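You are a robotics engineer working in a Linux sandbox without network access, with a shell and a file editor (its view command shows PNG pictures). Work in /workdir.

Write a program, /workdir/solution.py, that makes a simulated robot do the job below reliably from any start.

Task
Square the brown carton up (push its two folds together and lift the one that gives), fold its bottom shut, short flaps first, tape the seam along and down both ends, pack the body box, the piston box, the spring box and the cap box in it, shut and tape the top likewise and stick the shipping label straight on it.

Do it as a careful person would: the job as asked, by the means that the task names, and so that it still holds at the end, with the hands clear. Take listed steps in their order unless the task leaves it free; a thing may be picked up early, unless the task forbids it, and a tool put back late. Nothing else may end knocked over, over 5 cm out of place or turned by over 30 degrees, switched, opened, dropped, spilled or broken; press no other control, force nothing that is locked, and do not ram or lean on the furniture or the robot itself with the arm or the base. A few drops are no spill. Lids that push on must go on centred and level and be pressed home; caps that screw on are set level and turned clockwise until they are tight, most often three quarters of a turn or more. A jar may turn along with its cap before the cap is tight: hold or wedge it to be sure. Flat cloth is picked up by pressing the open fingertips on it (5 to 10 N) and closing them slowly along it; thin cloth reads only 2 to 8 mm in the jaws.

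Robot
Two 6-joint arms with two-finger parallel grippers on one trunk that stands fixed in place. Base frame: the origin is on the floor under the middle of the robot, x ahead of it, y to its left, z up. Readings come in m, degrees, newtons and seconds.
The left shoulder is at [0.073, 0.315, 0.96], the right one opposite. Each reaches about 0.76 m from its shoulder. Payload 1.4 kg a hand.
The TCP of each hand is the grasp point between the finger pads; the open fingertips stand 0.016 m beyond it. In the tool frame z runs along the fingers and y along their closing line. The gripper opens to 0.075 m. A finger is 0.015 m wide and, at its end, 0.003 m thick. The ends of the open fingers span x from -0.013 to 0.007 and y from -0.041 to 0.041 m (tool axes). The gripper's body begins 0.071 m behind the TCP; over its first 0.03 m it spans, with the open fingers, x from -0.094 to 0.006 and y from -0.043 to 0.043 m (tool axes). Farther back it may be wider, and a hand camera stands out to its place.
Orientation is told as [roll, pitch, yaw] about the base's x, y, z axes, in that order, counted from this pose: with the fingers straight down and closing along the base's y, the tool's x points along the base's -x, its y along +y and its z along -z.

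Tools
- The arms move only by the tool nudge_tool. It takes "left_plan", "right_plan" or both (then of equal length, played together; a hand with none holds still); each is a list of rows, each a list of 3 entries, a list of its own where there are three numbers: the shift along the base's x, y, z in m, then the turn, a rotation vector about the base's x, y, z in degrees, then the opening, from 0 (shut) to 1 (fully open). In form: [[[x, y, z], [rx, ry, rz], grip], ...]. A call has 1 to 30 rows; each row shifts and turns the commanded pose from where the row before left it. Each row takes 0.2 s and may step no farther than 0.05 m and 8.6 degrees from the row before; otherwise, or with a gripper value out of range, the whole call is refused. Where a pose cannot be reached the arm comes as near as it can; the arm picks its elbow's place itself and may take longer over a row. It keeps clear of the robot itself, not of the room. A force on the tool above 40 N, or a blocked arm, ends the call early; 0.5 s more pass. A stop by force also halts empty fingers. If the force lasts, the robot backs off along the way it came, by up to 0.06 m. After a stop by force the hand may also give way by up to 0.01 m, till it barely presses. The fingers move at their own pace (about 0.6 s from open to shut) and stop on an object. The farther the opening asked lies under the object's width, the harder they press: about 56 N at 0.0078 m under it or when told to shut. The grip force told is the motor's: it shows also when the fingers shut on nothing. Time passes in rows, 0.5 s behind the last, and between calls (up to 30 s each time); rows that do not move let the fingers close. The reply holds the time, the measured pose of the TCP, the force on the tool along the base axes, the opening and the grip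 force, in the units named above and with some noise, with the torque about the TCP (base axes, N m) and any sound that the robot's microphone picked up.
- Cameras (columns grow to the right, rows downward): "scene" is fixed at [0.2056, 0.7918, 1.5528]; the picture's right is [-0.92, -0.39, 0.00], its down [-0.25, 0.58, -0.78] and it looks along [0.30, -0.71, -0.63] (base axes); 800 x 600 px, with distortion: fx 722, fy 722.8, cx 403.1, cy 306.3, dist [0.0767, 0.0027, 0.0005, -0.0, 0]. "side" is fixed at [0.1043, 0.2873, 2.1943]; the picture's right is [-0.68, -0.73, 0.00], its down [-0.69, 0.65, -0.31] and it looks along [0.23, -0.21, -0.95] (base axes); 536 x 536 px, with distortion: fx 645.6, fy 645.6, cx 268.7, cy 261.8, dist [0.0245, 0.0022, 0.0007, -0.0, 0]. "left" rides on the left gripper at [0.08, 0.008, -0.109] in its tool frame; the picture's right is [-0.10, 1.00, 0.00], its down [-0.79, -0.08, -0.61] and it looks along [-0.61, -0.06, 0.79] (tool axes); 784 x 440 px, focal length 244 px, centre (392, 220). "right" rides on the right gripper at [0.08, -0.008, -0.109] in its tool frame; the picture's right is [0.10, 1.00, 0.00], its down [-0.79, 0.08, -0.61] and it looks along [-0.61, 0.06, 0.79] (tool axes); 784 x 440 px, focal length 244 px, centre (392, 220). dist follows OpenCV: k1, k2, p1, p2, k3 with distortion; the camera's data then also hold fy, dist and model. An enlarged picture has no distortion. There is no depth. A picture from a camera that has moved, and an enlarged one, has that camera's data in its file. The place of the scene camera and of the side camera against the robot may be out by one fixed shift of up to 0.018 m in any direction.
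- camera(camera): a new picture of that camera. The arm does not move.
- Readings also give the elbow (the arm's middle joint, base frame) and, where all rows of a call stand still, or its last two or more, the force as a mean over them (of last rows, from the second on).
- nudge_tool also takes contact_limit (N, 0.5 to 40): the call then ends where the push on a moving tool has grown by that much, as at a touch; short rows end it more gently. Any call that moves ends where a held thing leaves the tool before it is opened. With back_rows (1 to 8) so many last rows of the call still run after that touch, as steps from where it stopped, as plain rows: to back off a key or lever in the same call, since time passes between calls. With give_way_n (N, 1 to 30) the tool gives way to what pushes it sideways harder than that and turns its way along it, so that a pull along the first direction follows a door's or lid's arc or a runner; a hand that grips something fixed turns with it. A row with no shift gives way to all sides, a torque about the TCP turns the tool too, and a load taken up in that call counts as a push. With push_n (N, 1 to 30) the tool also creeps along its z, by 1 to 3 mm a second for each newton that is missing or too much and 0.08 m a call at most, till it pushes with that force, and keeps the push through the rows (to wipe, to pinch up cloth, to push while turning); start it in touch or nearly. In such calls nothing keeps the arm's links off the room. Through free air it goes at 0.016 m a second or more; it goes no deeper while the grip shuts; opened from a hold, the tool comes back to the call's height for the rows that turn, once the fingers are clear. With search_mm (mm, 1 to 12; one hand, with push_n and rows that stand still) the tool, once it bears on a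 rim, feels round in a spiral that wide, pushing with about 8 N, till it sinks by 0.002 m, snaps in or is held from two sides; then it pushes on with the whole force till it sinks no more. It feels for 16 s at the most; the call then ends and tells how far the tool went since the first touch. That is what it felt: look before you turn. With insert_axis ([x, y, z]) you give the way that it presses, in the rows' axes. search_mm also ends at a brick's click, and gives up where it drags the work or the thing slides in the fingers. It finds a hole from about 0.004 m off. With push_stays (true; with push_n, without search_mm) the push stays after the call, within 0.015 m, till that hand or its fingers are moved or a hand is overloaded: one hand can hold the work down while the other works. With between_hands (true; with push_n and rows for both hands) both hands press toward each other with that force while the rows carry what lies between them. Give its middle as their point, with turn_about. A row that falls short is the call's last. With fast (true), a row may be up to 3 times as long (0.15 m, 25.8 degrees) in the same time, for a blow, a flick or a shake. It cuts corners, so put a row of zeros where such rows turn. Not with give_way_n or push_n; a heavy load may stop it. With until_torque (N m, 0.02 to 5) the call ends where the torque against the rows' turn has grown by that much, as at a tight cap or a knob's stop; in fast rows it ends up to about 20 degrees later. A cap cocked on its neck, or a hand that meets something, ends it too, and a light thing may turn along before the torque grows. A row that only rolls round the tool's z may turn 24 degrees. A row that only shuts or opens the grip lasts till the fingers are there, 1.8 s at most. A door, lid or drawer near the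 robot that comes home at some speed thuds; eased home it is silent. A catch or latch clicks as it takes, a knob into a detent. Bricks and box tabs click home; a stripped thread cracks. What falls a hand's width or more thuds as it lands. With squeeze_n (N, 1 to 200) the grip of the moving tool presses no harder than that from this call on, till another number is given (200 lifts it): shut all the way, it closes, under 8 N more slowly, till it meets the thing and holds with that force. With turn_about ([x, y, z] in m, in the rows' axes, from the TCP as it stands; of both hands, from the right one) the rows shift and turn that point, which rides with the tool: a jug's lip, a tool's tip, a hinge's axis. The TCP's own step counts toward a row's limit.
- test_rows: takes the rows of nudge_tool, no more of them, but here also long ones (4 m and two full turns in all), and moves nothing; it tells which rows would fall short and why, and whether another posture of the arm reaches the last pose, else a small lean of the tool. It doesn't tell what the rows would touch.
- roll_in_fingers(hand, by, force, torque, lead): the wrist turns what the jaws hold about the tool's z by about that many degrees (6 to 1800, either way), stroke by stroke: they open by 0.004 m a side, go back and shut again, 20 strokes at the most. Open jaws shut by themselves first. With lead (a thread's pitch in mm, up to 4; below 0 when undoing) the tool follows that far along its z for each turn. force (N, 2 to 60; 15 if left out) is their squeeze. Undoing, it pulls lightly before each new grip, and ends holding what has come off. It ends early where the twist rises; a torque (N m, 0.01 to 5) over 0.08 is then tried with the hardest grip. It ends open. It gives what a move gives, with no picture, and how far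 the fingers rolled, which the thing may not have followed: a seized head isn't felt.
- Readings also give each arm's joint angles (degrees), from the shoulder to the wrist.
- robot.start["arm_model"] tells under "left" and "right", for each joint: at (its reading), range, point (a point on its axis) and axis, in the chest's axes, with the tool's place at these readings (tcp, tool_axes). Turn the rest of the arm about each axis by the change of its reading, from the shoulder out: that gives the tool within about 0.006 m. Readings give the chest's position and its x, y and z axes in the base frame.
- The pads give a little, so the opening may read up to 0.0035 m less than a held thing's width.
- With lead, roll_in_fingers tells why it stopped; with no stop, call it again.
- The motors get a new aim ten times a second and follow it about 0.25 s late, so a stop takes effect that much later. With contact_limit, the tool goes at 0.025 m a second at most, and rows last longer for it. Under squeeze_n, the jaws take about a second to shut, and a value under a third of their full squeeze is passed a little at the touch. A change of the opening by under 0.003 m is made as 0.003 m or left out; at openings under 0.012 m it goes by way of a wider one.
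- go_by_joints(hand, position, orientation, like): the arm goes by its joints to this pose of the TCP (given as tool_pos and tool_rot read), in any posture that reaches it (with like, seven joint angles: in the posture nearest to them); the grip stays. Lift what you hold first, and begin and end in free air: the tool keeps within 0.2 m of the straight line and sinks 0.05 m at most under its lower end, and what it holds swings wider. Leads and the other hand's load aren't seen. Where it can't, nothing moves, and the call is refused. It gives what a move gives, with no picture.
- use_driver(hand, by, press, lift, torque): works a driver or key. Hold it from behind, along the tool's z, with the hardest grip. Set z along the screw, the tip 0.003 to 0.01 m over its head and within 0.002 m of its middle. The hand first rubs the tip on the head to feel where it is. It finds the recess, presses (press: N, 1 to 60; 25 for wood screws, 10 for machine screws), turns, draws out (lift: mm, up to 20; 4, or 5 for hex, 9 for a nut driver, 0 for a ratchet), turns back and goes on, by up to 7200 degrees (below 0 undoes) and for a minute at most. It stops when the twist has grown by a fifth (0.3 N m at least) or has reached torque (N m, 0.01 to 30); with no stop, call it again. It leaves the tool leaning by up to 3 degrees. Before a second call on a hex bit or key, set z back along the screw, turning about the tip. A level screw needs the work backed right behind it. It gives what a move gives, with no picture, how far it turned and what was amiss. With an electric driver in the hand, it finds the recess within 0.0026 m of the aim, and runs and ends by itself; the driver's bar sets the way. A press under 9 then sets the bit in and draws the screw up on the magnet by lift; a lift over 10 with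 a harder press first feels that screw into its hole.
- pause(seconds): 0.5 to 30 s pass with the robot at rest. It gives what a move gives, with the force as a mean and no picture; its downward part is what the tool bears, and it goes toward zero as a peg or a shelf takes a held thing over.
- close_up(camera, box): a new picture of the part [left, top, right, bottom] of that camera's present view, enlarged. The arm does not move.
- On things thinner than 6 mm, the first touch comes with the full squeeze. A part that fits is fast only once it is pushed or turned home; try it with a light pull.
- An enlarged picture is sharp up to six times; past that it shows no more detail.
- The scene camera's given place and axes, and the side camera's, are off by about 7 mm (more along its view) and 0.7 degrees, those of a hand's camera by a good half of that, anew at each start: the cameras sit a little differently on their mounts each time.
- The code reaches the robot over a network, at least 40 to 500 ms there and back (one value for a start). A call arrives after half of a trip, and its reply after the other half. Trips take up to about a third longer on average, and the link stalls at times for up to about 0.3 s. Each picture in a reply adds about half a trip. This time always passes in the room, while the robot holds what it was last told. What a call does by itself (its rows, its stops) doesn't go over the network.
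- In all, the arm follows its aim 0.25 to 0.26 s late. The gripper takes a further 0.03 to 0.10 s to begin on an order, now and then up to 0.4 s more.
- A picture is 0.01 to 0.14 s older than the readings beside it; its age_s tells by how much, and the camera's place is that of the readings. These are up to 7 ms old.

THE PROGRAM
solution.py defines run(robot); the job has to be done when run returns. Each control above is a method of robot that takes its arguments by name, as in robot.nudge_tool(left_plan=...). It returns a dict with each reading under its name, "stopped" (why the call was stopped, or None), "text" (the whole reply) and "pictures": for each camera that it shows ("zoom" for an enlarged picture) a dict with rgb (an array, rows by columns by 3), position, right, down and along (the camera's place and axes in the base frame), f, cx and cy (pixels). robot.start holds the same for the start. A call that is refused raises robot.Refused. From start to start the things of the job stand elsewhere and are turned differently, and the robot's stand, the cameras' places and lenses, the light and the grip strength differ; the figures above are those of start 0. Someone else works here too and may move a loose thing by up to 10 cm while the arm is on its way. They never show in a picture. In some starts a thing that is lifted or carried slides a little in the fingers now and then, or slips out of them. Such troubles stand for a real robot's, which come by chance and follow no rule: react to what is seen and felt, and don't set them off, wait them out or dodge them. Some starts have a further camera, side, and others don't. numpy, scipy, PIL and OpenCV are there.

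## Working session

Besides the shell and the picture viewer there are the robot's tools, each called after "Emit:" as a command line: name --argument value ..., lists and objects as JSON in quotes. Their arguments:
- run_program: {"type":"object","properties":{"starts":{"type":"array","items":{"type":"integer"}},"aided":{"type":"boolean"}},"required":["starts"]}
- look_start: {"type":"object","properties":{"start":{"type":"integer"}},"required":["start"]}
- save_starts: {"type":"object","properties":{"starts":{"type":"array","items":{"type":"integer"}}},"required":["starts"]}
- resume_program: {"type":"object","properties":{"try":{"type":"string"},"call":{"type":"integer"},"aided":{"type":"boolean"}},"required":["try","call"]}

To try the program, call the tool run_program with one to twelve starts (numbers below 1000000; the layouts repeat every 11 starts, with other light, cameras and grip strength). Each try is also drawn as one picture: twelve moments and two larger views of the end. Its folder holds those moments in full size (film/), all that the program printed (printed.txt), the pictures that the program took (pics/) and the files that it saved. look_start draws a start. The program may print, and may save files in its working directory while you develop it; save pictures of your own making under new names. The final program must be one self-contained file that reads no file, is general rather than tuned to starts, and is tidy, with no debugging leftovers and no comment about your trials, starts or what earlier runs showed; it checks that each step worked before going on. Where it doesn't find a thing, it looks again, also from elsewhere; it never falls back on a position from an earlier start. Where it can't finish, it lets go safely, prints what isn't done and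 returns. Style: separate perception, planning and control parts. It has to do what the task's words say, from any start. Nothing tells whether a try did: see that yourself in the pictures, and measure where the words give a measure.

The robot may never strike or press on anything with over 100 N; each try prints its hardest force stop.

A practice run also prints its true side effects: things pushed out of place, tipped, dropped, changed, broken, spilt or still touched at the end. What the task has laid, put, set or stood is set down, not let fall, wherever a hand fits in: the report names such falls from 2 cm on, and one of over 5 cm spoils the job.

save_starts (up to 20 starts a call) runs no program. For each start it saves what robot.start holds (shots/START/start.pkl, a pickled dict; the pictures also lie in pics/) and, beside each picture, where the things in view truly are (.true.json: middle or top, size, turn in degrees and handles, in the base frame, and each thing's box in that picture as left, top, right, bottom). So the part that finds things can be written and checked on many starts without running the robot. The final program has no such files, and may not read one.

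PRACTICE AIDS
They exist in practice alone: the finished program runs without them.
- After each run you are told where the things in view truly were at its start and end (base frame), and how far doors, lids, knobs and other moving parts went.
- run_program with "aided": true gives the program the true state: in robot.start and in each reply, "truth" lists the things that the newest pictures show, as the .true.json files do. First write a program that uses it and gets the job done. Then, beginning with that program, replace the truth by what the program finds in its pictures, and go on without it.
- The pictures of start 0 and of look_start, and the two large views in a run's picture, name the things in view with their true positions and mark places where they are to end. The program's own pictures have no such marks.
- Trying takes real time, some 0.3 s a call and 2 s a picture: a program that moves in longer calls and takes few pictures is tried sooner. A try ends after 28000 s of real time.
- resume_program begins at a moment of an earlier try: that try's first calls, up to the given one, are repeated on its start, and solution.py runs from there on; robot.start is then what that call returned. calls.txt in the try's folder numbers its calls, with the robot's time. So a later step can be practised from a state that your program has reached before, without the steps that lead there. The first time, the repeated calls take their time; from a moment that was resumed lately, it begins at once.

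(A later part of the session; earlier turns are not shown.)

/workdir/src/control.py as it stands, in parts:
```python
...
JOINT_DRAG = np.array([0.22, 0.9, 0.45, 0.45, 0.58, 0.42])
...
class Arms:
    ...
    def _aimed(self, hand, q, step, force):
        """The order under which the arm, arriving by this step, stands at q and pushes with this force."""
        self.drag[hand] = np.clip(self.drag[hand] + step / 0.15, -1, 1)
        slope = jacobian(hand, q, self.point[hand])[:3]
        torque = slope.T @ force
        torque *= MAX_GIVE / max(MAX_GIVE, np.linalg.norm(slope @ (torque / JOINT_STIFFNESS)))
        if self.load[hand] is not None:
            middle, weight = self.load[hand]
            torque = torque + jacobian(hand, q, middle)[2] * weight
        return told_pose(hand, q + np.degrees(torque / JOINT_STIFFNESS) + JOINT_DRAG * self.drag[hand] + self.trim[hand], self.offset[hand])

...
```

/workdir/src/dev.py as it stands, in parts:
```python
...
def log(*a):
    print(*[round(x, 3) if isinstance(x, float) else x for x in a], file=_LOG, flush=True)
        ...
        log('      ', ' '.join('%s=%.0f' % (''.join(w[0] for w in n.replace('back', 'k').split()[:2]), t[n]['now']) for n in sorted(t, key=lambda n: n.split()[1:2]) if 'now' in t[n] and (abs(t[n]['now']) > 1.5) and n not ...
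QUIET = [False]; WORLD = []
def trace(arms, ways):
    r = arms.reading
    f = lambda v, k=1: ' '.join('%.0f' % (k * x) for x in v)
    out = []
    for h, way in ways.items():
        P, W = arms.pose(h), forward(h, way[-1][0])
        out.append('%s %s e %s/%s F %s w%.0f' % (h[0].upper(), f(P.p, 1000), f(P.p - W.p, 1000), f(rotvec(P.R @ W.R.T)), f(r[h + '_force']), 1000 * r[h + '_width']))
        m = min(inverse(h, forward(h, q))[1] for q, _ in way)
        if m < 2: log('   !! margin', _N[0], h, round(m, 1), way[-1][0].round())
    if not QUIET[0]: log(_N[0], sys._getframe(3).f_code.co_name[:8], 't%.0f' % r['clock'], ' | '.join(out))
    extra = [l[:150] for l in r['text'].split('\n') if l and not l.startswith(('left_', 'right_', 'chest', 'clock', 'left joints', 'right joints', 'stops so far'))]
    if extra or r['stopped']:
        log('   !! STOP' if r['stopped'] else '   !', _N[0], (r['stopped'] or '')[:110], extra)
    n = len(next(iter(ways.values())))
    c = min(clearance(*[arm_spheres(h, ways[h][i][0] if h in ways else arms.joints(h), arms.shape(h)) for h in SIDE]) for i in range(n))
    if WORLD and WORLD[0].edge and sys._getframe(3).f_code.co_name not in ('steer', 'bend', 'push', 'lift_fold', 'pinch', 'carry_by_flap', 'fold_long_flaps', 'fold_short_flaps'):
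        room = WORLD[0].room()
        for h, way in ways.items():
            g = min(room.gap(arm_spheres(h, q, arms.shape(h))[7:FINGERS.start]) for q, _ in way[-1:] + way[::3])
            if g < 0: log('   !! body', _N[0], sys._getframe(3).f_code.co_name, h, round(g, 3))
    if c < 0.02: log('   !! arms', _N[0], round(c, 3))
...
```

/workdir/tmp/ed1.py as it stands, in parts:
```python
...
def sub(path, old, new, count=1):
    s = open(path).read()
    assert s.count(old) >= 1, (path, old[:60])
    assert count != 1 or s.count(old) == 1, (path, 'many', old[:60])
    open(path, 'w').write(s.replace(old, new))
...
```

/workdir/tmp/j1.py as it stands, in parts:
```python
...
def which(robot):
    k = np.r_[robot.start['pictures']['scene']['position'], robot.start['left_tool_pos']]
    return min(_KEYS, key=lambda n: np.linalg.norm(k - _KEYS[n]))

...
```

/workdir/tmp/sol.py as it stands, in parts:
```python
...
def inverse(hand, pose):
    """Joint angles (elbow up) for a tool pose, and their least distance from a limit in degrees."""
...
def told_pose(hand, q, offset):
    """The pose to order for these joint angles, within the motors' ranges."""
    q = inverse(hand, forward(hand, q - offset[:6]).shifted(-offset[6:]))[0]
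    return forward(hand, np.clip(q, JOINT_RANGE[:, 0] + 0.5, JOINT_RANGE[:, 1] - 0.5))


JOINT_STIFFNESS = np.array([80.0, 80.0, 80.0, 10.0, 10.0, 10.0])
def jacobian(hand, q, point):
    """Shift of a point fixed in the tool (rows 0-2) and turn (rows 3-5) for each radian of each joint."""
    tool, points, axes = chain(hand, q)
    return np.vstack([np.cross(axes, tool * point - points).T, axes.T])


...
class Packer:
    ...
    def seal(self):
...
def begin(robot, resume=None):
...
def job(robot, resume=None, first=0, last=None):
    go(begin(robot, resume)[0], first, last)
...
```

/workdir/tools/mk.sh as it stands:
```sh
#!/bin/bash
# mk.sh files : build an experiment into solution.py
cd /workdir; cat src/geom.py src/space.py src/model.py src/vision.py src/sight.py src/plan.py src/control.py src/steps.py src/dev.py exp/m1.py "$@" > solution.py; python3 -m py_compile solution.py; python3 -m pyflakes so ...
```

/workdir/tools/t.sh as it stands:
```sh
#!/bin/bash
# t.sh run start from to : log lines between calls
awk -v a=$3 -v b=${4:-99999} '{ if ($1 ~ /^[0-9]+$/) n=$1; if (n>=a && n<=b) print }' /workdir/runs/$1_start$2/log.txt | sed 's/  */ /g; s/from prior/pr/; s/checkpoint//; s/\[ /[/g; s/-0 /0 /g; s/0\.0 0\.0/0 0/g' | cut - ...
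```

```bash
cd /workdir && CUT=175 tools/t.sh 069 33 296 326; grep -n -A92 '^class Taping' src/plan.py
```

```text
296 tape_far t590 R 648 -42 1079 e -2 2 -8/0 2 0 F -5 -1 -6 w22
297 move t591 R 641 -41 1048 e 2 -1 -10/0 2 0 F 2 0 -4 w22
298 move t593 R 637 -40 1061 e -1 0 3/0 0 0 F 5 2 -3 w22
299 move t594 R 638 -40 1057 e 0 0 -0/0 0 0 F 0 0 -4 w22
300 move t595 R 627 -38 1060 e 0 -2 2/0 -1 0 F 1 -1 -5 w22
 roller [-120.766 0.63 -52.339] shift [0. -0.378 0. ]
301 move t598 L 445 27 926 e -3 4 -7/1 1 0 F -3 2 15 w28 | R 626 -37 1099 e -1 -1 2/0 0 0 F 4 -2 -5 w22
 ! 301 ['heard: rip, rip']
 roller [-117.54 0.31 -13.349] shift [0. -0.564 0. ]
302 move t600 L 444 27 926 e -4 4 -7/1 1 0 F -1 1 16 w28 | R 627 -38 1101 e 0 -2 3/0 -1 0 F -2 -1 -6 w22
 roller [-119.928 0.77 -12.117] shift [-0.54 -1.026 0. ]
303 move t602 R 616 -32 1131 e 0 0 3/0 0 0 F 3 1 -4 w22
 roller [-95.519 -1.676 18.03 ] shift [-0.54 -0.02 0. ]
304 move t604 R 613 -31 1130 e -3 1 2/0 0 0 F 1 0 -3 w22
305 move t605 R 616 -31 1132 e -1 1 4/0 -1 0 F 2 0 -3 w22
306 move t606 R 617 -33 1130 e 1 -1 2/0 0 0 F -2 0 -5 w22
307 move t607 R 616 -34 1127 e 1 -1 5/0 -1 0 F 2 1 0 w22
 ! 307 ['heard: rip']
 roller [-97.659 -0.441 13.885] shift [-0.54 0.244 0. ]
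308 move t609 R 599 -30 1125 e 6 -4 3/0 -3 -1 F 4 0 3 w22
 ! 308 ['heard: rip']
 roller [-66.511 -0.271 12.002] shift [-0.54 0.407 0. ]
309 move t612 L 446 26 929 e 2 -1 4/0 -1 0 F -3 3 7 w28
310 move t617 L 488 87 916 e -2 1 -6/0 2 0 F 0 -1 15 w0
311 move t622 R 498 1 1122 e 2 -3 -1/0 -1 -1 F 2 0 2 w22
 ! 311 ['heard: rip, rip']
 roller [-5.812 3.251 11.758] shift [-0.54 -1.544 3.002]
312 move t627 R 387 36 1099 e 1 -4 -0/0 0 -1 F 3 1 2 w22
 ! 312 ['heard: rip, rip, rip']
 roller [47.611 2.444 12.06 ] shift [-0.54 -3.01 3.002]
313 move t631 R 301 64 1063 e 0 -4 1/0 0 -1 F 2 0 2 w22
 ! 313 ['heard: rip, rip, rip']
 roller [92.447 1.497 12.502] shift [-0.54 -3.908 3.002]
314 move t633 R 302 66 1064 e 0 -2 2/1 -1 -1 F 0 -1 -2 w22
 roller [90.321 -2.258 15.555] shift [-0.54 -2.553 3.002]
315 move t636 R 265 78 1030 e -1 -1 0/0 1 0 F 0 0 -4 w22
 roller [128.111 -1.786 -16.864] shift [-0.54 -1.482 6.555]
316 move t637 R 266 78 1031 e 0 -1 1/1 0 0 F 0 0 -5 w22
317 move t639 R 275 73 1031 e 1 -2 2/0 -1 0 F -2 0 -4 w22
 roller [114.108 0.159 -12.475] shift [-0.54 -1.577 6.555]
318 move t641 L 487 87 915 e -3 1 -6/0 2 0 F 2 -1 15 w0 | R 277 74 1015 e 0 0 3/1 -1 0 F -3 1 -3 w22
 ! 318 ['heard: rip']
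 roller [112.45 -3.219 -28.603] shift [-2.892 0.354 6.555]
319 move t642 R 276 72 1000 e 0 0 3/0 -1 0 F -3 2 -3 w22
 ! 319 ['heard: rip']
 roller [112.245 -1.391 -43.238] shift [-2.892 1.188 6.555]
320 move t645 R 295 55 991 e -11 -7 -36/-4 7 0 F 0 0 -5 w22
 !! STOP 320 stopped in row 6 (right hand): the arm was blocked; the commanded pose is now the measured one ['stopped in row 6 (right hand): the arm was blocked; the commanded
321 move t648 R 341 53 1083 e 35 -8 57/5 -14 -6 F -1 -1 -4 w22
 tilt 46 [47.044 -10.031 37.839]
322 move t650 R 358 50 1090 e 38 -8 53/5 -14 -7 F 0 0 -5 w22
 tilt 40 [42.593 -12.915 31.171]
323 move t651 R 376 45 1101 e 39 -8 54/5 -15 -8 F -1 0 -4 w22
 tilt 34 [38.722 -16.663 30.426]
324 move t653 R 395 40 1106 e 42 -8 52/4 -15 -8 F -1 -1 -4 w22
 tilt 28 [34.678 -18.894 25.028]
!! RETRY 324 seal the tape is not cut
325 move t656 L 514 82 976 e 27 -4 55/-4 -11 -1 F 0 1 0 w0 | R 411 47 1099 e 16 7 -7/0 0 -2 F 0 0 -3 w22
 !! STOP 325 stopped in row 7 (right hand): the arm was blocked; the commanded pose is now the measured one ['heard: snap', 'stopped in row 7 (right hand): the arm was blocked
 !! arms 325 0.016
326 move t658 L 487 86 921 e -1 0 -0/0 0 0 F 0 0 0 w0 | R 398 44 1102 e 3 4 -4/0 1 0 F 0 -1 -2 w22
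 !! STOP 326 stopped in row 8 (right hand): the arm was blocked; the commanded pose is now the measured one ['stopped in row 8 (right hand): the arm was blocked; the commanded
!! FAILED 326 an arm was stopped
683:class Taping:
684-    """The roller goes up the far end, along the seam and down the near end, while the left hand holds the carton.
685-
686-    Places are those of the roller's axle, in the axes of the rim."""
687-
688-    END, TOP, DROP = LENGTH / 2 + CARD + 0.008, 0.009, 0.055
689-    BOUNDS = [(0, 14), (0, 40), (54, 70), (-0.05, 0.06)] + NATURAL
690-
691-    def __init__(self, rim, grasp, first_tilt, middle_tilt, last_tilt, place, *turns):
692-        self.rim, self.grasp = Pose(rim.p, axes_zx(Z, -np.sign(rim.R[0, 0]) * rim.R[:, 0])), grasp
693-        self.tilts, self.shift = (first_tilt, middle_tilt, last_tilt), np.zeros(3)
694-        point = self.rim * vec(place, -WIDTH / 2 + 0.018, CARD / 2)
695-        self.steady, self.cost = pressing(point, natural('left', point, *turns), -Z), 2 * abs(place)
696-
697-    def hand(self, place, height, tilt=None):
698-        """At no tilt the gun's nose points down; with more, the handle leads."""
699-        tilt = np.interp(place, (-self.END, -0.04, self.END - 0.02), self.tilts) if tilt is None else tilt
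700-        axes = self.rim.R @ np.column_stack([-Z, -X, Y]) @ rot(Z, tilt)
701-        return touching(self.rim * (vec(place, 0, height) + self.shift), axes, ROLLER) * self.grasp
702-
703-    def mark(self, clutter, seam_hold=None):
704-        half = (LENGTH / 2 + CARD, WIDTH / 2 + CARD, (self.rim.p[2] - TABLE_Z) / 2)
705-        room, gun = clutter.plus([Box(self.rim * Pose(-half[2] * Z), half)]), hand_spheres(0.022, placed(self.grasp.inv(), GUN_SPHERES))
706-        early = [self.hand(-self.END - 0.022, -self.DROP), self.hand(-self.END - 0.022, 0.01), self.hand(-0.05, self.TOP)]
707-        late = [self.hand(place, self.TOP) for place in (-0.05, 0.02, self.END)] + [self.hand(self.END + 0.005, -self.DROP, tilt) for tilt in (None, 30)]
708-        marks = [ease(room, seam_hold, hand, {'left': SEAM_HAND, 'right': gun}, None) for hand in early]
709-        marks += [ease(room, right=early[0], shapes={'right': gun}, fingers=clutter)]
710-        return blend(marks + [ease(room, self.steady, hand, {'right': gun}, None) for hand in late] + [1.2]) - self.cost
711-
712-    @classmethod
713-    def plan(cls, world, grasp, seam_hold):
714-        rim, clutter = rim_of(world.carton)[0], Room(world.clutter(gun=False) + [TABLE])
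715-        values, mark = best(lambda *values: cls(rim, grasp, *values).mark(clutter, seam_hold), cls.BOUNDS, enough=0.3)
716-        log('   plan tape', values.round(2), mark)  #DEV
717-        return cls(rim, grasp, *values), mark
718-
719-    @classmethod
720-    def place(cls, world, grasp, end):
721-        """Where the carton is to stand, with this end up, for its long flaps and the tape: x, y and the seam's heading."""
722-        clutter, things = Room(world.clutter(gun=False) + [TABLE]), Room(world.clutter())
723-
724-        def score(x, y, seam, *values):
725-            carton = standing_pose(x, y, seam, end)
726-            marks = [cls(rim_of(carton)[0], grasp, *values).mark(clutter), 0.6] + resting_marks(world, things, carton)
727-            return blend(marks) - 0.003 * abs(seam - 160) - 0.5 * math.hypot(x - 0.46, y)
728-
729-        values, mark = best(score, [(0.42, 0.6), (-0.08, 0.16), (150, 175)] + cls.BOUNDS, enough=0.2)
730-        log('   plan tape place', values.round(2), mark)  #DEV
731-        return (*values[:3], end)
732-
733-
734-class Labelling:
735-    """The right hand lifts the label's free tab with one finger, pinches it and lays the label on a top flap, far end first.
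736-    The left hand pins it there while the right draws its finger off the glue, and then rubs it down.
737-
738-    A label's axes have y along it, away from the tab."""
739-
740-    GAP, BITE, TAB, ASIDE, PIN = 0.026, 0.013, 0.038, 0.031, 0.042
741-    BOUNDS = [(35, 56), (30, 50), (-25, 25)] + NATURAL
742-    SHAPES = {'right': hand_spheres(GAP)}
743-
744-    def __init__(self, label, top, facing, side, first_pitch, last_pitch, skew, *turns):
745-        self.label, self.facing, self.pitches, self.skew = label, facing, (first_pitch, last_pitch), skew
746-        along = top.R[:, 0] * np.sign(top.R[0, 0])
747-        self.goal = Pose(top.p, axes_zy(Z, along)) * Pose((side * self.ASIDE, 0, 0))
748-        self.rub_axes = natural('left', self.goal.p, *turns)
749-
750-    def pinch(self, label, pitch, ahead, height, opening=0.0):
751-        """The right hand with the end of a label's tab on its lower finger, so far from where that end lies when flat."""
752-        axes = label.R @ rot(X, -pitch) @ rot(Z, self.skew) @ axes_zx(Y, self.facing * X)
753-        return touching(label * vec(0, ahead - LABEL_HALF[1], height), axes, FINGERTIP - (0, np.sign(axes[2, 1]) * opening / 2, self.BITE))
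754-
755-    def taking(self, ahead, height, opening=0.0):
756-        return self.pinch(self.label, self.pitches[0], ahead, height, opening)
757-
758-    def laying(self, slope, lift=0.0, opening=0.0):
759-        """The right hand when the label's far end is in its place and the part beyond the tab rises toward it at this slope."""
760-        rise = vec(0, 1, 0) * 2 * LABEL_HALF[1] - (2 * LABEL_HALF[1] - self.TAB) * (rot(X, -slope) @ Y) - self.TAB * (rot(X, -self.pitches[1]) @ Y)
761-        return self.pinch(self.goal, self.pitches[1], rise[1], rise[2] + lift, opening)
762-
763-    def rub(self, x, y, height=0.0):
764-        return pressing(self.goal * vec(x, y, height), self.rub_axes, -Z)
765-
766-    @classmethod
767-    def plan(cls, world, top):
768-        room = world.room()
769-
770-        def score(*values):
771-            plan = cls(world.label, top, *values)
772-            poses = [plan.taking(*place, cls.GAP) for place in ((-0.025, 0.02), (0, -0.007), (0, 0.1))] + [plan.laying(50, 0.03)]
773-            marks = [ease(room, right=pose, shapes=cls.SHAPES) for pose in poses]
774-            marks += [ease(room, plan.rub(0, cls.PIN), plan.laying(0).backed(back), cls.SHAPES, apart=0.025) for back in (0, 0.03)]
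775-            marks += [ease(room, plan.rub(x, y, 0.01)) for x in (-0.025, 0.025) for y in (-0.05, 0.05)]
```

```bash
cd /workdir && sed -n '318,322p' runs/069_start33/calls.txt | cut -c1-900; grep 'plan tape' runs/069_start33/log.txt; CUT=150 tools/t.sh 069 37 519 524; CUT=150 tools/t.sh 069 41 360 368; grep -h 'was blocked' runs/0[4-6]*/log.txt | wc -l
```

```text
318 640.7 s nudge_tool
319 642.4 s nudge_tool
320 644.9 s nudge_tool
321 648.5 s nudge_tool
322 650.0 s nudge_tool
   plan tape place [  0.53  -0.01 160.23  13.61  33.27  57.84   0.06  79.39 -45.25 -66.56] 0.2
   plan tape [ 14.     3.98  58.35   0.06  80.   -40.01 -63.93] 0.241
519 move t1052 R 251 53 999 e -1 0 1/0 -1 0 F -4 0 -3 w22
 ! 519 ['heard: rip']
 roller [113.424 -2.007 -45.301] shift [-2.75 0.642 6.733]
520 move t1054 R 280 41 1027 e -1 -1 0/0 -1 0 F -4 0 -5 w22
 tilt 46 [111.656 2.221 -46.009]
521 move t1056 R 282 31 1004 e -13 -8 -35/-5 6 1 F -1 0 -4 w22
 !! STOP 521 stopped in row 3 (right hand): the arm was blocked; the commanded pose is now the measured one ['heard: snap', 'stopped in row 3 (right h
522 move t1059 R 333 32 1091 e 37 -7 53/4 -14 -6 F -1 -1 -4 w22
 tilt 40 [44.105 -13.115 30.84 ]
523 move t1061 L 522 44 920 e 2 -2 -1/1 0 1 F -1 0 1 w0 | R 350 40 1120 e 17 9 28/4 -7 -1 F -1 0 -5 w22
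524 move t1065 R 281 58 1158 e 16 10 31/5 -7 -1 F 1 0 -4 w22
360 move t653 L 455 95 918 e -4 2 -3/0 2 0 F 1 0 16 w0 | R 265 76 1023 e 3 -1 0/-1 -1 -1 F -4 1 -3 w22
 ! 360 ['heard: rip']
 roller [103.183 3.505 -30.226] shift [-8.124 -0.625 6.978]
361 move t655 R 266 78 1007 e 2 -1 -1/-1 -1 -1 F -4 1 -3 w22
 ! 361 ['heard: rip']
 roller [103.347 1.824 -46.277] shift [-8.124 -1.72 6.978]
362 move t657 R 276 64 988 e -8 -10 -37/-6 5 0 F 0 0 -4 w22
 !! STOP 362 stopped in row 4 (right hand): the arm was blocked; the commanded pose is now the measured one ['stopped in row 4 (right hand): the arm w
363 move t660 R 316 72 1075 e 32 -2 50/4 -11 -5 F -1 -1 -5 w22
 tilt 46 [53.083 -17.924 23.096]
364 move t662 R 334 67 1080 e 35 -2 43/3 -11 -7 F -2 -1 0 w22
 !! STOP 364 stopped in row 3 (right hand): the arm was blocked; the commanded pose is now the measured one ['heard: snap, rip', 'stopped in row 3 (ri
365 move t663 R 322 57 1047 e 24 -12 10/-1 -6 -6 F 0 1 -5 w22
 tilt 40 [68.616 11.299 -27.019]
366 move t665 L 459 95 929 e 4 1 6/0 -1 1 F 0 0 -1 w0 | R 325 59 1048 e 3 1 0/0 0 0 F -1 -1 -4 w22
367 move t668 R 268 81 1129 e 0 2 3/1 0 0 F 0 2 -5 w22
 ! 367 ['heard: snap']
368 move t670 L 487 92 989 e 27 -3 60/-3 -12 0 F 1 -1 -1 w0
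11
```

```bash
cd /workdir && cat tools/dr.sh; cat tools/dry.py; sed -n 80,132p src/dev.py; cat tmp/ed1.py | head -20; grep -h -B1 'was blocked' runs/0[3-6][0-8]*/log.txt | cut -c1-140 | grep -v '^--' | grep -v STOP
```

```text
#!/bin/bash
# dr.sh prefix n n n : dry runs of solution.py on two cores into tmp/<prefix><n>dry
cd /workdir; p=$1; shift; [ "$p" = "-" ] && p=""; cp solution.py tmp/sol.py
printf "%s\n" "$@" | xargs -P 2 -I{} sh -c "python3 tools/dry.py {} $p{} /workdir/tmp/sol.py > tmp/dry_{}.out 2>&1"
for n in "$@"; do echo -n "$n: "; grep -E "^   plan (${W:-flap carry|square|crease|label|tip|tape place})|FAILED|RETRY" tmp/$p${n}dry/log.txt | sed -E "s/\[[^]]*\]//; s/ *plan //; s/flap carry/c/; s/[(),']//g; s/  */ /g; s/right/R/; s/left/L/" | tr '\n' ';'; echo " margin $(grep '!! margin' tmp/$p${n}dry/log.txt | awk '{print $5}' | sort -n | head -1) arms $(grep '!! arms' tmp/$p${n}dry/log.txt | awk '{print $4}' | sort -n | head -1)"; done
"""dry.py start : run solution.py against a kinematic stand-in (static truth, start pictures)"""
import sys, os, pickle, json, glob, runpy
sys.path.insert(0,'/workdir/src')
from geom import *
n=int(sys.argv[1]); st=pickle.load(open(f'/workdir/shots/{n}/start.pkl','rb'))
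truth={}
for f in glob.glob(f'/workdir/shots/{n}/pics/*.true.json'):
    for t in json.load(open(f))['things']: truth[t['name']]=t
class R:
    class Refused(Exception): pass
    def __init__(s):
        s.start=dict(st,truth=list(truth.values())); s.P={h:Pose(st[h+'_tool_pos'],from_rpy(st[h+'_tool_rot'])) for h in SIDE}; s.t=0; s.w={h:0.075 for h in SIDE}; s.n=0
    def reply(s,pics={}):
        r=dict(s.start,stopped=None,text='clock',clock=s.t,pictures=pics); s.n+=1
        for h in SIDE: r[h+'_tool_pos']=s.P[h].p; r[h+'_tool_rot']=to_rpy(s.P[h].R); r[h+'_width']=s.w[h]
        return r
    def nudge_tool(s,**kw):
        for h in SIDE:
            rows=kw.get(h+'_plan') or []
            assert len(rows)<=30
            for p,w,g in rows:
                assert np.linalg.norm(p)<=0.05 and np.linalg.norm(w)<=8.6 and 0<=g<=1,(p,w,g)
                s.P[h]=Pose(s.P[h].p+p,from_rotvec(w)@s.P[h].R); s.w[h]=max(0.075*g,0.02 if h=="right" and s.P[h].p[2]<0.8 and s.w[h]<0.06 and s.w[h]>0.015 else 0)
        s.t+=0.5+0.2*max(len(kw.get(h+'_plan') or []) for h in SIDE)
        return s.reply()
    def go_by_joints(s,hand,position,orientation,**kw):
        s.P[hand]=Pose(position,from_rpy(orientation)); s.t+=3; return s.reply()
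    def camera(s,camera): return s.reply({camera:st['pictures'][camera]})
    def close_up(s,camera,box): return s.reply({'zoom':st['pictures'][camera]})
    def pause(s,seconds): s.t+=seconds; return s.reply()
D='/workdir/tmp/'+(sys.argv[2] if len(sys.argv)>2 else '')+'dry'; os.makedirs(D,exist_ok=True); os.chdir(D)
r=R(); runpy.run_path(sys.argv[3] if len(sys.argv)>3 else '/workdir/solution.py')['run'](r)
print('start',n,'calls',r.n,'t',round(r.t)); os.system('grep -h "!!" log.txt | grep -v "!! body"  | cut -c1-110 | head -12')
    return v
def checkpoint(name, arms, state):
    log('== checkpoint', name, 'call', _N[0])
    pickle.dump(_pack({'n': _N[0], 'arms': {k: v for k, v in vars(arms).items() if k not in ('robot', 'reading')}, 'state': state, 'gauge': GAUGE[0], 'T': dict(T)}), open('cp_%s.pkl' % name, 'wb'))
def restore(run, name, arms):
    S = _unpack(pickle.load(open(('/workdir/runs/%s/cp_%s.pkl' if 'start' in run else '/workdir/tmp/%s/cp_%s.pkl') % (run, name), 'rb')))
    GAUGE[0] = S['gauge']; vars(arms).update(S['arms']); _N[0] = S['n']
    if os.getcwd().endswith('dry'):
        arms.robot._r.P = dict(arms.order); arms.reading = arms.robot._r.reply()
    for k, v in S['T'].items(): T.setdefault(k, v)
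    return S['state']

NAMES = {'carton': 'brown carton', 'gun': 'red tape gun', 'label': 'shipping label', 'tray': 'grey goods tray', **{k: k for k in GOODS}}
def gauge(P):
    things = P.world.things(); use = [k for k in things if NAMES[k] in T]
    if not use: return
    a = np.array([things[k].p for k in use]); b = np.array([T[NAMES[k]]['centre'] for k in use]); b[:, 2] = a[:, 2]
    u, _, v = np.linalg.svd((b - b.mean(0))[:, :2].T @ (a - a.mean(0))[:, :2]); R = np.eye(3); R[:2, :2] = u @ v
    G = GAUGE[0] = Pose(b.mean(0) - R @ a.mean(0), R)
    log('   gauge', (1000 * (G * vec(.45, 0, 0) - (.45, 0, 0))).round(1), heading(R[:, 0]), dict(zip(use, (1000 * (G * a - b))[:, :2].round().tolist())), P.arms.offset)
def true_carton(F):
    opening = F['left wall']['now'] if 'left wall' in F else 180 - F['back wall']['now'] if 'back wall' in F else T.get('left wall', {'now': 2})['now']
    flaps = {(w, e): T[n]['now'] for w, e in FLAPS for n in ['%s %s flap' % (w, 'top' if e > 0 else 'bottom')] if n in T}
    a, b = [], []
    for k, box in carton_boxes(Pose(), opening, flaps).items():
        name = 'brown carton' if k == 'front' else k + ' wall' if isinstance(k, str) else '%s %s flap' % (k[0], 'top' if k[1] > 0 else 'bottom')
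        if name in F: a.append(box.frame.p); b.append(F[name]['centre'])
    if len(a) < 3: return None, opening, flaps
    a, b = np.array(a), np.array(b)
    u, _, v = np.linalg.svd((b - b.mean(0)).T @ (a - a.mean(0))); R = u @ np.diag([1, 1, np.linalg.det(u @ v)]) @ v
    return (GAUGE[0] or Pose()).inv() * Pose(b.mean(0) - R @ a.mean(0), R), opening, flaps
def flap_text(flaps, seen=None):
    return ' '.join('%s%s=%.0f%s' % (w.replace('back', 'k')[0], 'bt'[e > 0], v, '' if seen is None else '/%.0f' % seen.get((w, e), 0)) for (w, e), v in sorted(flaps.items(), key=lambda i: i[0][::-1]) if (abs(v) > 1.5 if seen is None else abs(v - seen.get((w, e), 0)) > 4))
def spy(arms):
    FRESH.clear(); arms.picture('side' if 'side' in _CAMS.setdefault('all', list(arms.robot.start.get('pictures') or ['side'])) else 'scene')
    if FRESH:
        C, opening, flaps = true_carton(FRESH)
        if C: log('   spy', C * BODY_MIDDLE, 'x', C.R[:, 0].round(2), 'y', C.R[:, 1].round(2), 'open %.0f' % opening, flap_text(flaps))
def judge(eyes, name, views, states, fits):
    support, pose, opening, flaps = max(fits, key=lambda f: f[0]); f = lambda v: ' '.join('%.1f' % x for x in v)
    mid = BODY_MIDDLE if name == 'carton' and opening > 50 else vec(0, 0, 0)
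    text = '%s (%s) at %s h%.0f from prior %s %.1f' % ('/'.join('%.2f' % x[0] for x in fits), ''.join(v.camera[:2] for v in views), (pose * mid).round(3), heading(pose.R[:, np.abs(pose.R[2]).argmin() if name != 'carton' else 0 if abs(pose.R[2, 0]) < .7 else 1]), (1000 * (pose * mid - states[0][0] * mid))[:2].round(), states[0][0].gap(pose)[1])
    C = None
    if name == 'carton' and FRESH:
        C, o, F = true_carton(FRESH); text += ' open %.0f/%.0f %s' % (o, opening, flap_text(F, flaps))
    elif NAMES[name] in FRESH:
        t = FRESH[NAMES[name]]; C = (GAUGE[0] or Pose()).inv() * Pose(t['centre'], rot(Z, t['yaw'])); text += ' tilt %s' % t['tilt']
        if name in GOODS and C.gap(pose)[1] > 90: C = C * Pose(R=rot(Z, 180))
    if C:
        e, r = 1000 * (pose * mid - C * mid), rotvec(pose.R @ C.R.T); text += ' ERR %s | %s' % (f(e), f(r))
        if np.linalg.norm(e) > 5 or np.linalg.norm(r) > 3.5: text += ' !!'
    log('   see', _N[0], name, text)
    pickle.dump(_pack({'name': name, 'states': states, 'world': eyes.world, 'true': C, 'truth': dict(FRESH), 'views': [(v.camera, v.call, v.pose, v.spheres, v.white) for v in views]}), open('see_%04d.pkl' % _N[0], 'wb'))
import re
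def sub(path, old, new, count=1):
    s = open(path).read()
    assert s.count(old) >= 1, (path, old[:60])
    assert count != 1 or s.count(old) == 1, (path, 'many', old[:60])
    open(path, 'w').write(s.replace(old, new))
def between(path, start, end, new):
    s = open(path).read()
    i = s.index(start); j = s.index(end, i + 1) if end else len(s)
    open(path, 'w').write(s[:i] + new + s[j:])
165 follow t296 L 535 82 981 e 1 3 1/0 -0 0 F -1 -0 0 w60 | R 510 -45 936 e 20 7 12/1 -9 2 F -1 -1 3 w60
166 fold_lon t299 L 525 64 915 e 11 41 -24/11 -0 4 F 1 -0 1 w60 | R 513 -45 933 e 23 7 10/1 -7 1 F -0 -1 2 w60
320 leave_go t552 L 626 -19 881 e 30 -25 94/-35 5 26 F 0 -0 1 w47
354 pack t621 L 631 -18 948 e 53 -10 149/-40 4 32 F -0 0 3 w47
356 leave_go t629 L 631 -26 948 e 53 -18 161/-42 7 29 F -2 1 1 w47
318 settle t608 R 638 -39 1037 e 2 -3 -20/-1 3 -2 F 1 -1 -4 w22
614 bend t1359 L 450 159 871 e 15 17 23/3 -4 -1 F -0 -0 5 w60 | R 394 84 863 e 7 11 16/4 -2 -0 F 1 -1 2 w60
```

```bash
cd /workdir && python3 - <<'EOF'
exec(open('tmp/ed1.py').read())
sub('src/control.py', """        return told_pose(hand, q + np.degrees(torque / JOINT_STIFFNESS) + JOINT_DRAG""", """        GIVE.append((hand, np.degrees(torque / JOINT_STIFFNESS), step, np.linalg.norm(jacobian(hand, q, np.zeros(3))[:3] @ (torque / JOINT_STIFFNESS))))  #DEV
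        return told_pose(hand, q + np.degrees(torque / JOINT_STIFFNESS) + JOINT_DRAG""")
sub('src/dev.py', "QUIET = [False]; WORLD = []", "QUIET = [False]; WORLD = []; GIVE = []")
sub('src/dev.py', """        m = min(inverse(h""", """        g = max([x for x in GIVE if x[0] == h], key=lambda x: np.abs(x[1] + 1.25 * x[2]).max(), default=None)
        if g and np.abs(g[1]).max() > 8: out[-1] += ' g%d:%.0f%+.0f,%.0f' % (np.abs(g[1] + 1.25 * g[2]).argmax() + 1, g[1][np.abs(g[1] + 1.25 * g[2]).argmax()], 1.25 * g[2][np.abs(g[1] + 1.25 * g[2]).argmax()], 1000 * g[3])
        m = min(inverse(h""")
sub('src/dev.py', "    if not QUIET[0]: log(", "    GIVE.clear()\n    if not QUIET[0]: log(")
EOF
cat > exp/d2.py <<'EOF'
def run(robot):
    import os
    n = which(robot)
    job(robot, ('069_start%d' % (33 + n), 'turned-1'), 0, 0) if 0 else None
    P = begin(robot, ('069_start%d' % (33 + n), 'turned-1'))[0]
    P.seal()
EOF
tools/mk.sh exp/d2.py; tools/dr.sh g 0 4 8 2 5 9; for n in 0 4 8 2 5 9; do echo == $n; grep -B1 -E '^ +tilt 4[06]' tmp/g${n}dry/log.txt | grep move | cut -c1-130;  grep -oE ' g[0-9]:[-+0-9,]+' tmp/g${n}dry/log.txt | tr '\n' ' ' | fold -w 220; echo; done
```

```text
0:  margin  arms 
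4:  margin  arms 0.015
8:  margin  arms 0.013
2:  margin  arms 0.01
5:  margin  arms 0.018
9:  margin  arms 0.003
== 0
299 move t121 R 276 79 1035 e 25 -11 35/3 -7 -6 F -0 0 0 w0
 g4:10+0,100  g4:10+0,100  g4:9+0,70  g4:9+4,68 
== 4
   !! body 497 move right -0.006
 g4:10+0,99  g4:9+0,93  g4:10+0,99  g4:10+0,74  g4:10+4,70 
== 8
338 move t121 R 250 91 1021 e 25 -12 26/1 -6 -6 F 1 -0 0 w0
 g4:10+0,98  g4:9+0,91  g4:10+0,98  g4:9+0,65  g4:9+4,63 
== 2
   !! body 337 move right -0.028
 g4:9+0,93  g4:9+0,93  g4:12+0,78  g4:11+5,73 
== 5
326 move t121 R 245 86 1019 e 25 -12 25/1 -6 -6 F 2 0 -0 w0
 g4:10-0,100  g4:9+0,93  g4:10-0,100  g4:8+0,76 
== 9
304 move t120 R 244 83 1015 e 25 -12 25/2 -6 -6 F 0 -0 -0 w0
 g4:10+0,100  g4:10+0,100  g4:9+0,66  g4:9+4,64 
```

```bash
cd /workdir && for s in 35 36 38 42 43; do echo == $s; grep -B3 -A1 -E '^ +tilt ' runs/069_start$s/log.txt | grep -E 'move|tilt|snap' | sed 's/  */ /g' | grep -v body | cut -c1-90; done | head -90
```

```text
== 35
357 move t645 R 249 10 1025 e 4 -4 1/0 -1 -1 F -4 1 -6 w22
 tilt 46 [105.291 3.408 -46.078]
358 move t646 R 264 8 1037 e 4 -2 2/-0 -2 -1 F -5 -0 -4 w22
 ! 358 ['heard: snap']
 tilt 40 [105.497 1.143 -44.476]
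359 move t647 L 420 50 913 e 0 0 -1/-0 0 0 F 1 0 16 w0 | R 263 9 1036 e -1 1 -1/0 0 0 F -1
== 36
 ! 335 ['heard: snap, rip']
336 move t664 R 266 64 1035 e 1 2 8/1 -1 0 F -4 2 -5 w22
 tilt 46 [117.432 -1.746 -38.857]
337 move t666 R 281 59 1047 e 1 2 8/1 -2 0 F -4 2 -5 w22
 ! 337 ['heard: snap']
 tilt 40 [116.875 -2.115 -37.542]
338 move t667 L 452 80 915 e -0 -1 -0/-0 1 0 F -0 1 16 w0 | R 279 60 1050 e -2 1 3/1 0 0 F
830 move t1445 R 309 73 951 e -0 3 4/0 -1 -0 F -5 0 -4 w22
 tilt 46 [114.63 -0.787 -47.629]
831 move t1446 R 323 68 963 e 0 3 5/0 -2 -0 F -3 2 -5 w22
 ! 831 ['heard: snap']
 tilt 40 [114.663 -0.887 -46.111]
832 move t1448 L 485 84 840 e -1 -1 -1/0 -0 1 F 2 -1 16 w0 | R 321 69 963 e -2 2 -0/-0 0 1
== 38
350 move t766 R 284 70 1027 e 3 -3 4/0 -1 -1 F -3 1 -6 w22
 tilt 46 [106.021 0.517 -46.256]
351 move t768 R 298 66 1040 e 3 -2 5/-0 -2 -1 F -4 1 -5 w22
 ! 351 ['heard: snap']
 tilt 40 [106.628 0.041 -44.675]
352 move t769 L 459 91 919 e 0 1 0/0 1 0 F 2 -2 14 w0 | R 296 67 1040 e -2 1 0/0 0 0 F -0 
845 move t1675 R 328 64 956 e 1 1 6/1 -1 0 F -4 2 -5 w22
 ! 845 ['heard: snap, rip, snap, rip']
 tilt 46 [114.458 -0.12 -46.585]
846 move t1677 L 513 71 843 e 0 1 -0/-0 1 -0 F -2 -0 16 w0 | R 326 65 960 e -2 1 4/0 0 0 F
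== 42
322 move t540 R 274 69 1022 e -0 -2 -1/0 -1 -1 F -3 -1 -6 w22
 tilt 46 [114.248 2.188 -49.022]
323 move t541 R 290 64 1034 e 1 -3 0/-0 -1 -1 F -3 1 -5 w22
 ! 323 ['heard: snap']
 tilt 40 [114.039 2.317 -47.572]
324 move t542 L 457 91 915 e 0 -0 -0/-0 1 -0 F -1 -0 15 w0 | R 287 64 1035 e -3 0 1/0 -0 0
804 move t1170 R 346 91 952 e 0 -2 1/0 -1 -0 F -4 1 -6 w22
 ! 804 ['heard: snap, rip']
 tilt 46 [118.875 1.831 -48.646]
805 move t1171 L 533 89 840 e 1 -0 -1/-0 2 -1 F -3 1 16 w0 | R 345 92 953 e -2 1 1/0 0 0 F
== 43
343 move t600 R 274 97 1029 e -0 -2 4/1 -1 -0 F -3 2 -5 w22
 tilt 46 [111.685 1.887 -42.231]
344 move t601 R 289 92 1042 e 1 -3 5/1 -2 -1 F -4 0 -5 w22
 tilt 40 [111.308 2.685 -40.5 ]
345 move t602 R 304 88 1052 e -0 -2 5/0 -2 -0 F -5 1 -6 w22
 ! 345 ['heard: snap']
 tilt 34 [112.498 1.516 -39.714]
346 move t604 L 458 123 920 e 1 1 -0/-0 0 0 F -1 0 17 w0 | R 301 88 1052 e -2 1 0/0 0 0 F 
824 move t1271 R 362 135 953 e -2 0 3/0 -1 1 F -4 2 -5 w22
 ! 824 ['heard: snap, rip, snap, rip']
 tilt 46 [112.041 0.659 -48.452]
825 move t1272 L 546 135 844 e 0 -1 -0/-0 2 0 F -1 0 15 w0 | R 359 137 954 e -3 2 1/0 -0 1
```

```bash
cd /workdir && ls runs/069_start43/*.png runs/069_start43/film | head -30; CUT=150 tools/t.sh 069 43 843 890 | grep -v body | head -64
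```

```text
runs/069_start43/film.png
runs/069_start43/z361.png
runs/069_start43/z842.png
runs/069_start43/z885.png

runs/069_start43/film:
00_0s.png
01_257s.png
02_562s.png
03_749s.png
04_858s.png
05_930s.png
06_1056s.png
07_1135s.png
08_1195s.png
09_1295s.png
10_1407s.png
11_1468s.png
845 go t1311 L 300 358 1033 e 0 -2 3/0 0 0 F 1 0 1 w0 | R 364 -298 843 e -1 3 -5/0 1 0 F 0 0 0 w53
846 move t1312 R 363 -298 842 e -2 3 -5/0 1 0 F 1 0 1 w26
 see 850 label 0.91 (siscleri) at [0.439 -0.32 0.815] h-106 pr [0. 1.] 0.3 tilt 0 ERR -0.7 -3.6 0.5 | 0 0 0.1
 label goal [0.569 0.015 0.844] -114.291
851 move t1316 R 389 -305 818 e 0 3 -3/0 0 0 F 0 0 1 w26
852 move t1317 R 389 -307 818 e -1 1 -2/0 0 0 F 0 0 0 w26
853 move t1318 R 391 -309 822 e 1 -2 2/0 0 0 F 0 0 -1 w26
854 move t1319 R 389 -308 817 e -1 -1 -3/0 1 0 F 0 0 1 w26
855 move t1321 R 393 -309 846 e -2 0 -2/0 0 0 F 0 0 -2 w26
856 move t1323 R 391 -307 841 e 1 0 0/0 0 0 F 1 0 2 w0
857 move t1326 R 398 -311 925 e -3 0 -2/0 0 0 F 1 0 -1 w0
858 lay_labe t1330 R 537 30 955 e -2 3 -2/0 0 0 F -2 -2 0 w0
859 move t1331 R 537 31 928 e -1 4 -2/0 0 0 F -1 1 1 w0
860 move t1332 R 538 28 925 e -1 1 -4/0 0 0 F 1 1 0 w0
861 move t1333 R 538 27 926 e -1 0 -3/0 0 0 F 1 1 -1 w0
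862 move t1334 R 538 27 926 e -1 0 -3/0 0 0 F 0 0 0 w0
863 move t1339 R 520 37 867 e 1 1 3/1 0 0 F 1 0 -1 w0
 !! margin 864 left -8.0 [15. 79. 14. 57. 58. 73.]
864 lay_labe t1344 L 620 23 898 e -2 -2 10/-1 -1 0 F 1 0 0 w0
865 move t1348 L 589 6 855 e -12 4 -4/0 4 0 F -5 3 7 w0
866 move t1349 R 522 33 866 e -1 -2 -5/-1 0 0 F -1 0 -1 w14
 !! arms 866 0.013
867 move t1352 R 491 50 866 e 1 1 -0/1 0 0 F 0 1 0 w14
 !! arms 867 0.016
868 move t1353 R 469 26 881 e 0 0 -0/0 0 0 F 2 2 0 w14
869 lay_labe t1360 R 299 -356 1029 e -1 4 -1/0 0 0 F 0 -1 0 w14
870 move t1362 L 590 5 857 e 0 -1 3/-1 0 0 F 0 1 -1 w0
871 move t1363 L 590 5 865 e 0 0 -2/0 1 0 F 2 0 0 w0
872 move t1366 L 597 -19 860 e -1 0 -7/0 1 0 F 0 -1 -2 w0
873 move t1368 L 578 -12 862 e -2 -1 -5/0 1 0 F 0 1 -1 w0
874 move t1371 L 562 -3 861 e -1 -1 -6/0 1 0 F 1 -1 -1 w0
875 move t1373 L 543 5 859 e -2 0 -8/0 1 0 F -1 0 -1 w0
876 move t1376 L 526 13 864 e -2 0 -3/0 1 0 F 0 -1 -1 w0
877 move t1378 L 509 20 864 e -2 -1 -4/0 0 0 F 1 0 -1 w0
878 move t1381 L 525 57 864 e -2 -1 -3/0 1 0 F 0 0 -1 w0
879 move t1383 L 543 48 861 e -2 -2 -7/0 1 0 F -1 0 0 w0
880 move t1386 L 560 41 859 e -2 -1 -8/0 1 0 F 0 0 -1 w0
881 move t1388 L 578 34 862 e -2 0 -5/0 1 0 F -2 0 -1 w0
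882 move t1391 L 595 25 863 e -2 -1 -4/0 1 0 F 3 -1 0 w0
883 move t1393 L 612 18 862 e -2 0 -5/0 1 0 F 0 1 0 w0
884 move t1395 L 609 18 896 e -3 0 -11/0 1 0 F -1 1 0 w0
 label [0.568, 0.017, 0.84] -114.0 0 [0.84, 0.841]
==  label call 886
 cpu 7.239
 plan turn [0.441 -0.084 -45.082 22.01 -0.075] 1.51
887 put_gun_ t1402 L 301 360 1033 e 1 0 3/0 0 0 F 1 -1 1 w0
888 <lambda> t1407 R 471 -130 844 e -2 2 -2/0 0 0 F -2 -1 0 w52
 see 892 gun 0.68 (siscleri) at [0.417 -0.15 0.769] h-179 pr [1. -0.] 0.8 tilt 0 ERR -1.2 -4.3 0.0 | 0 0 0.7
```

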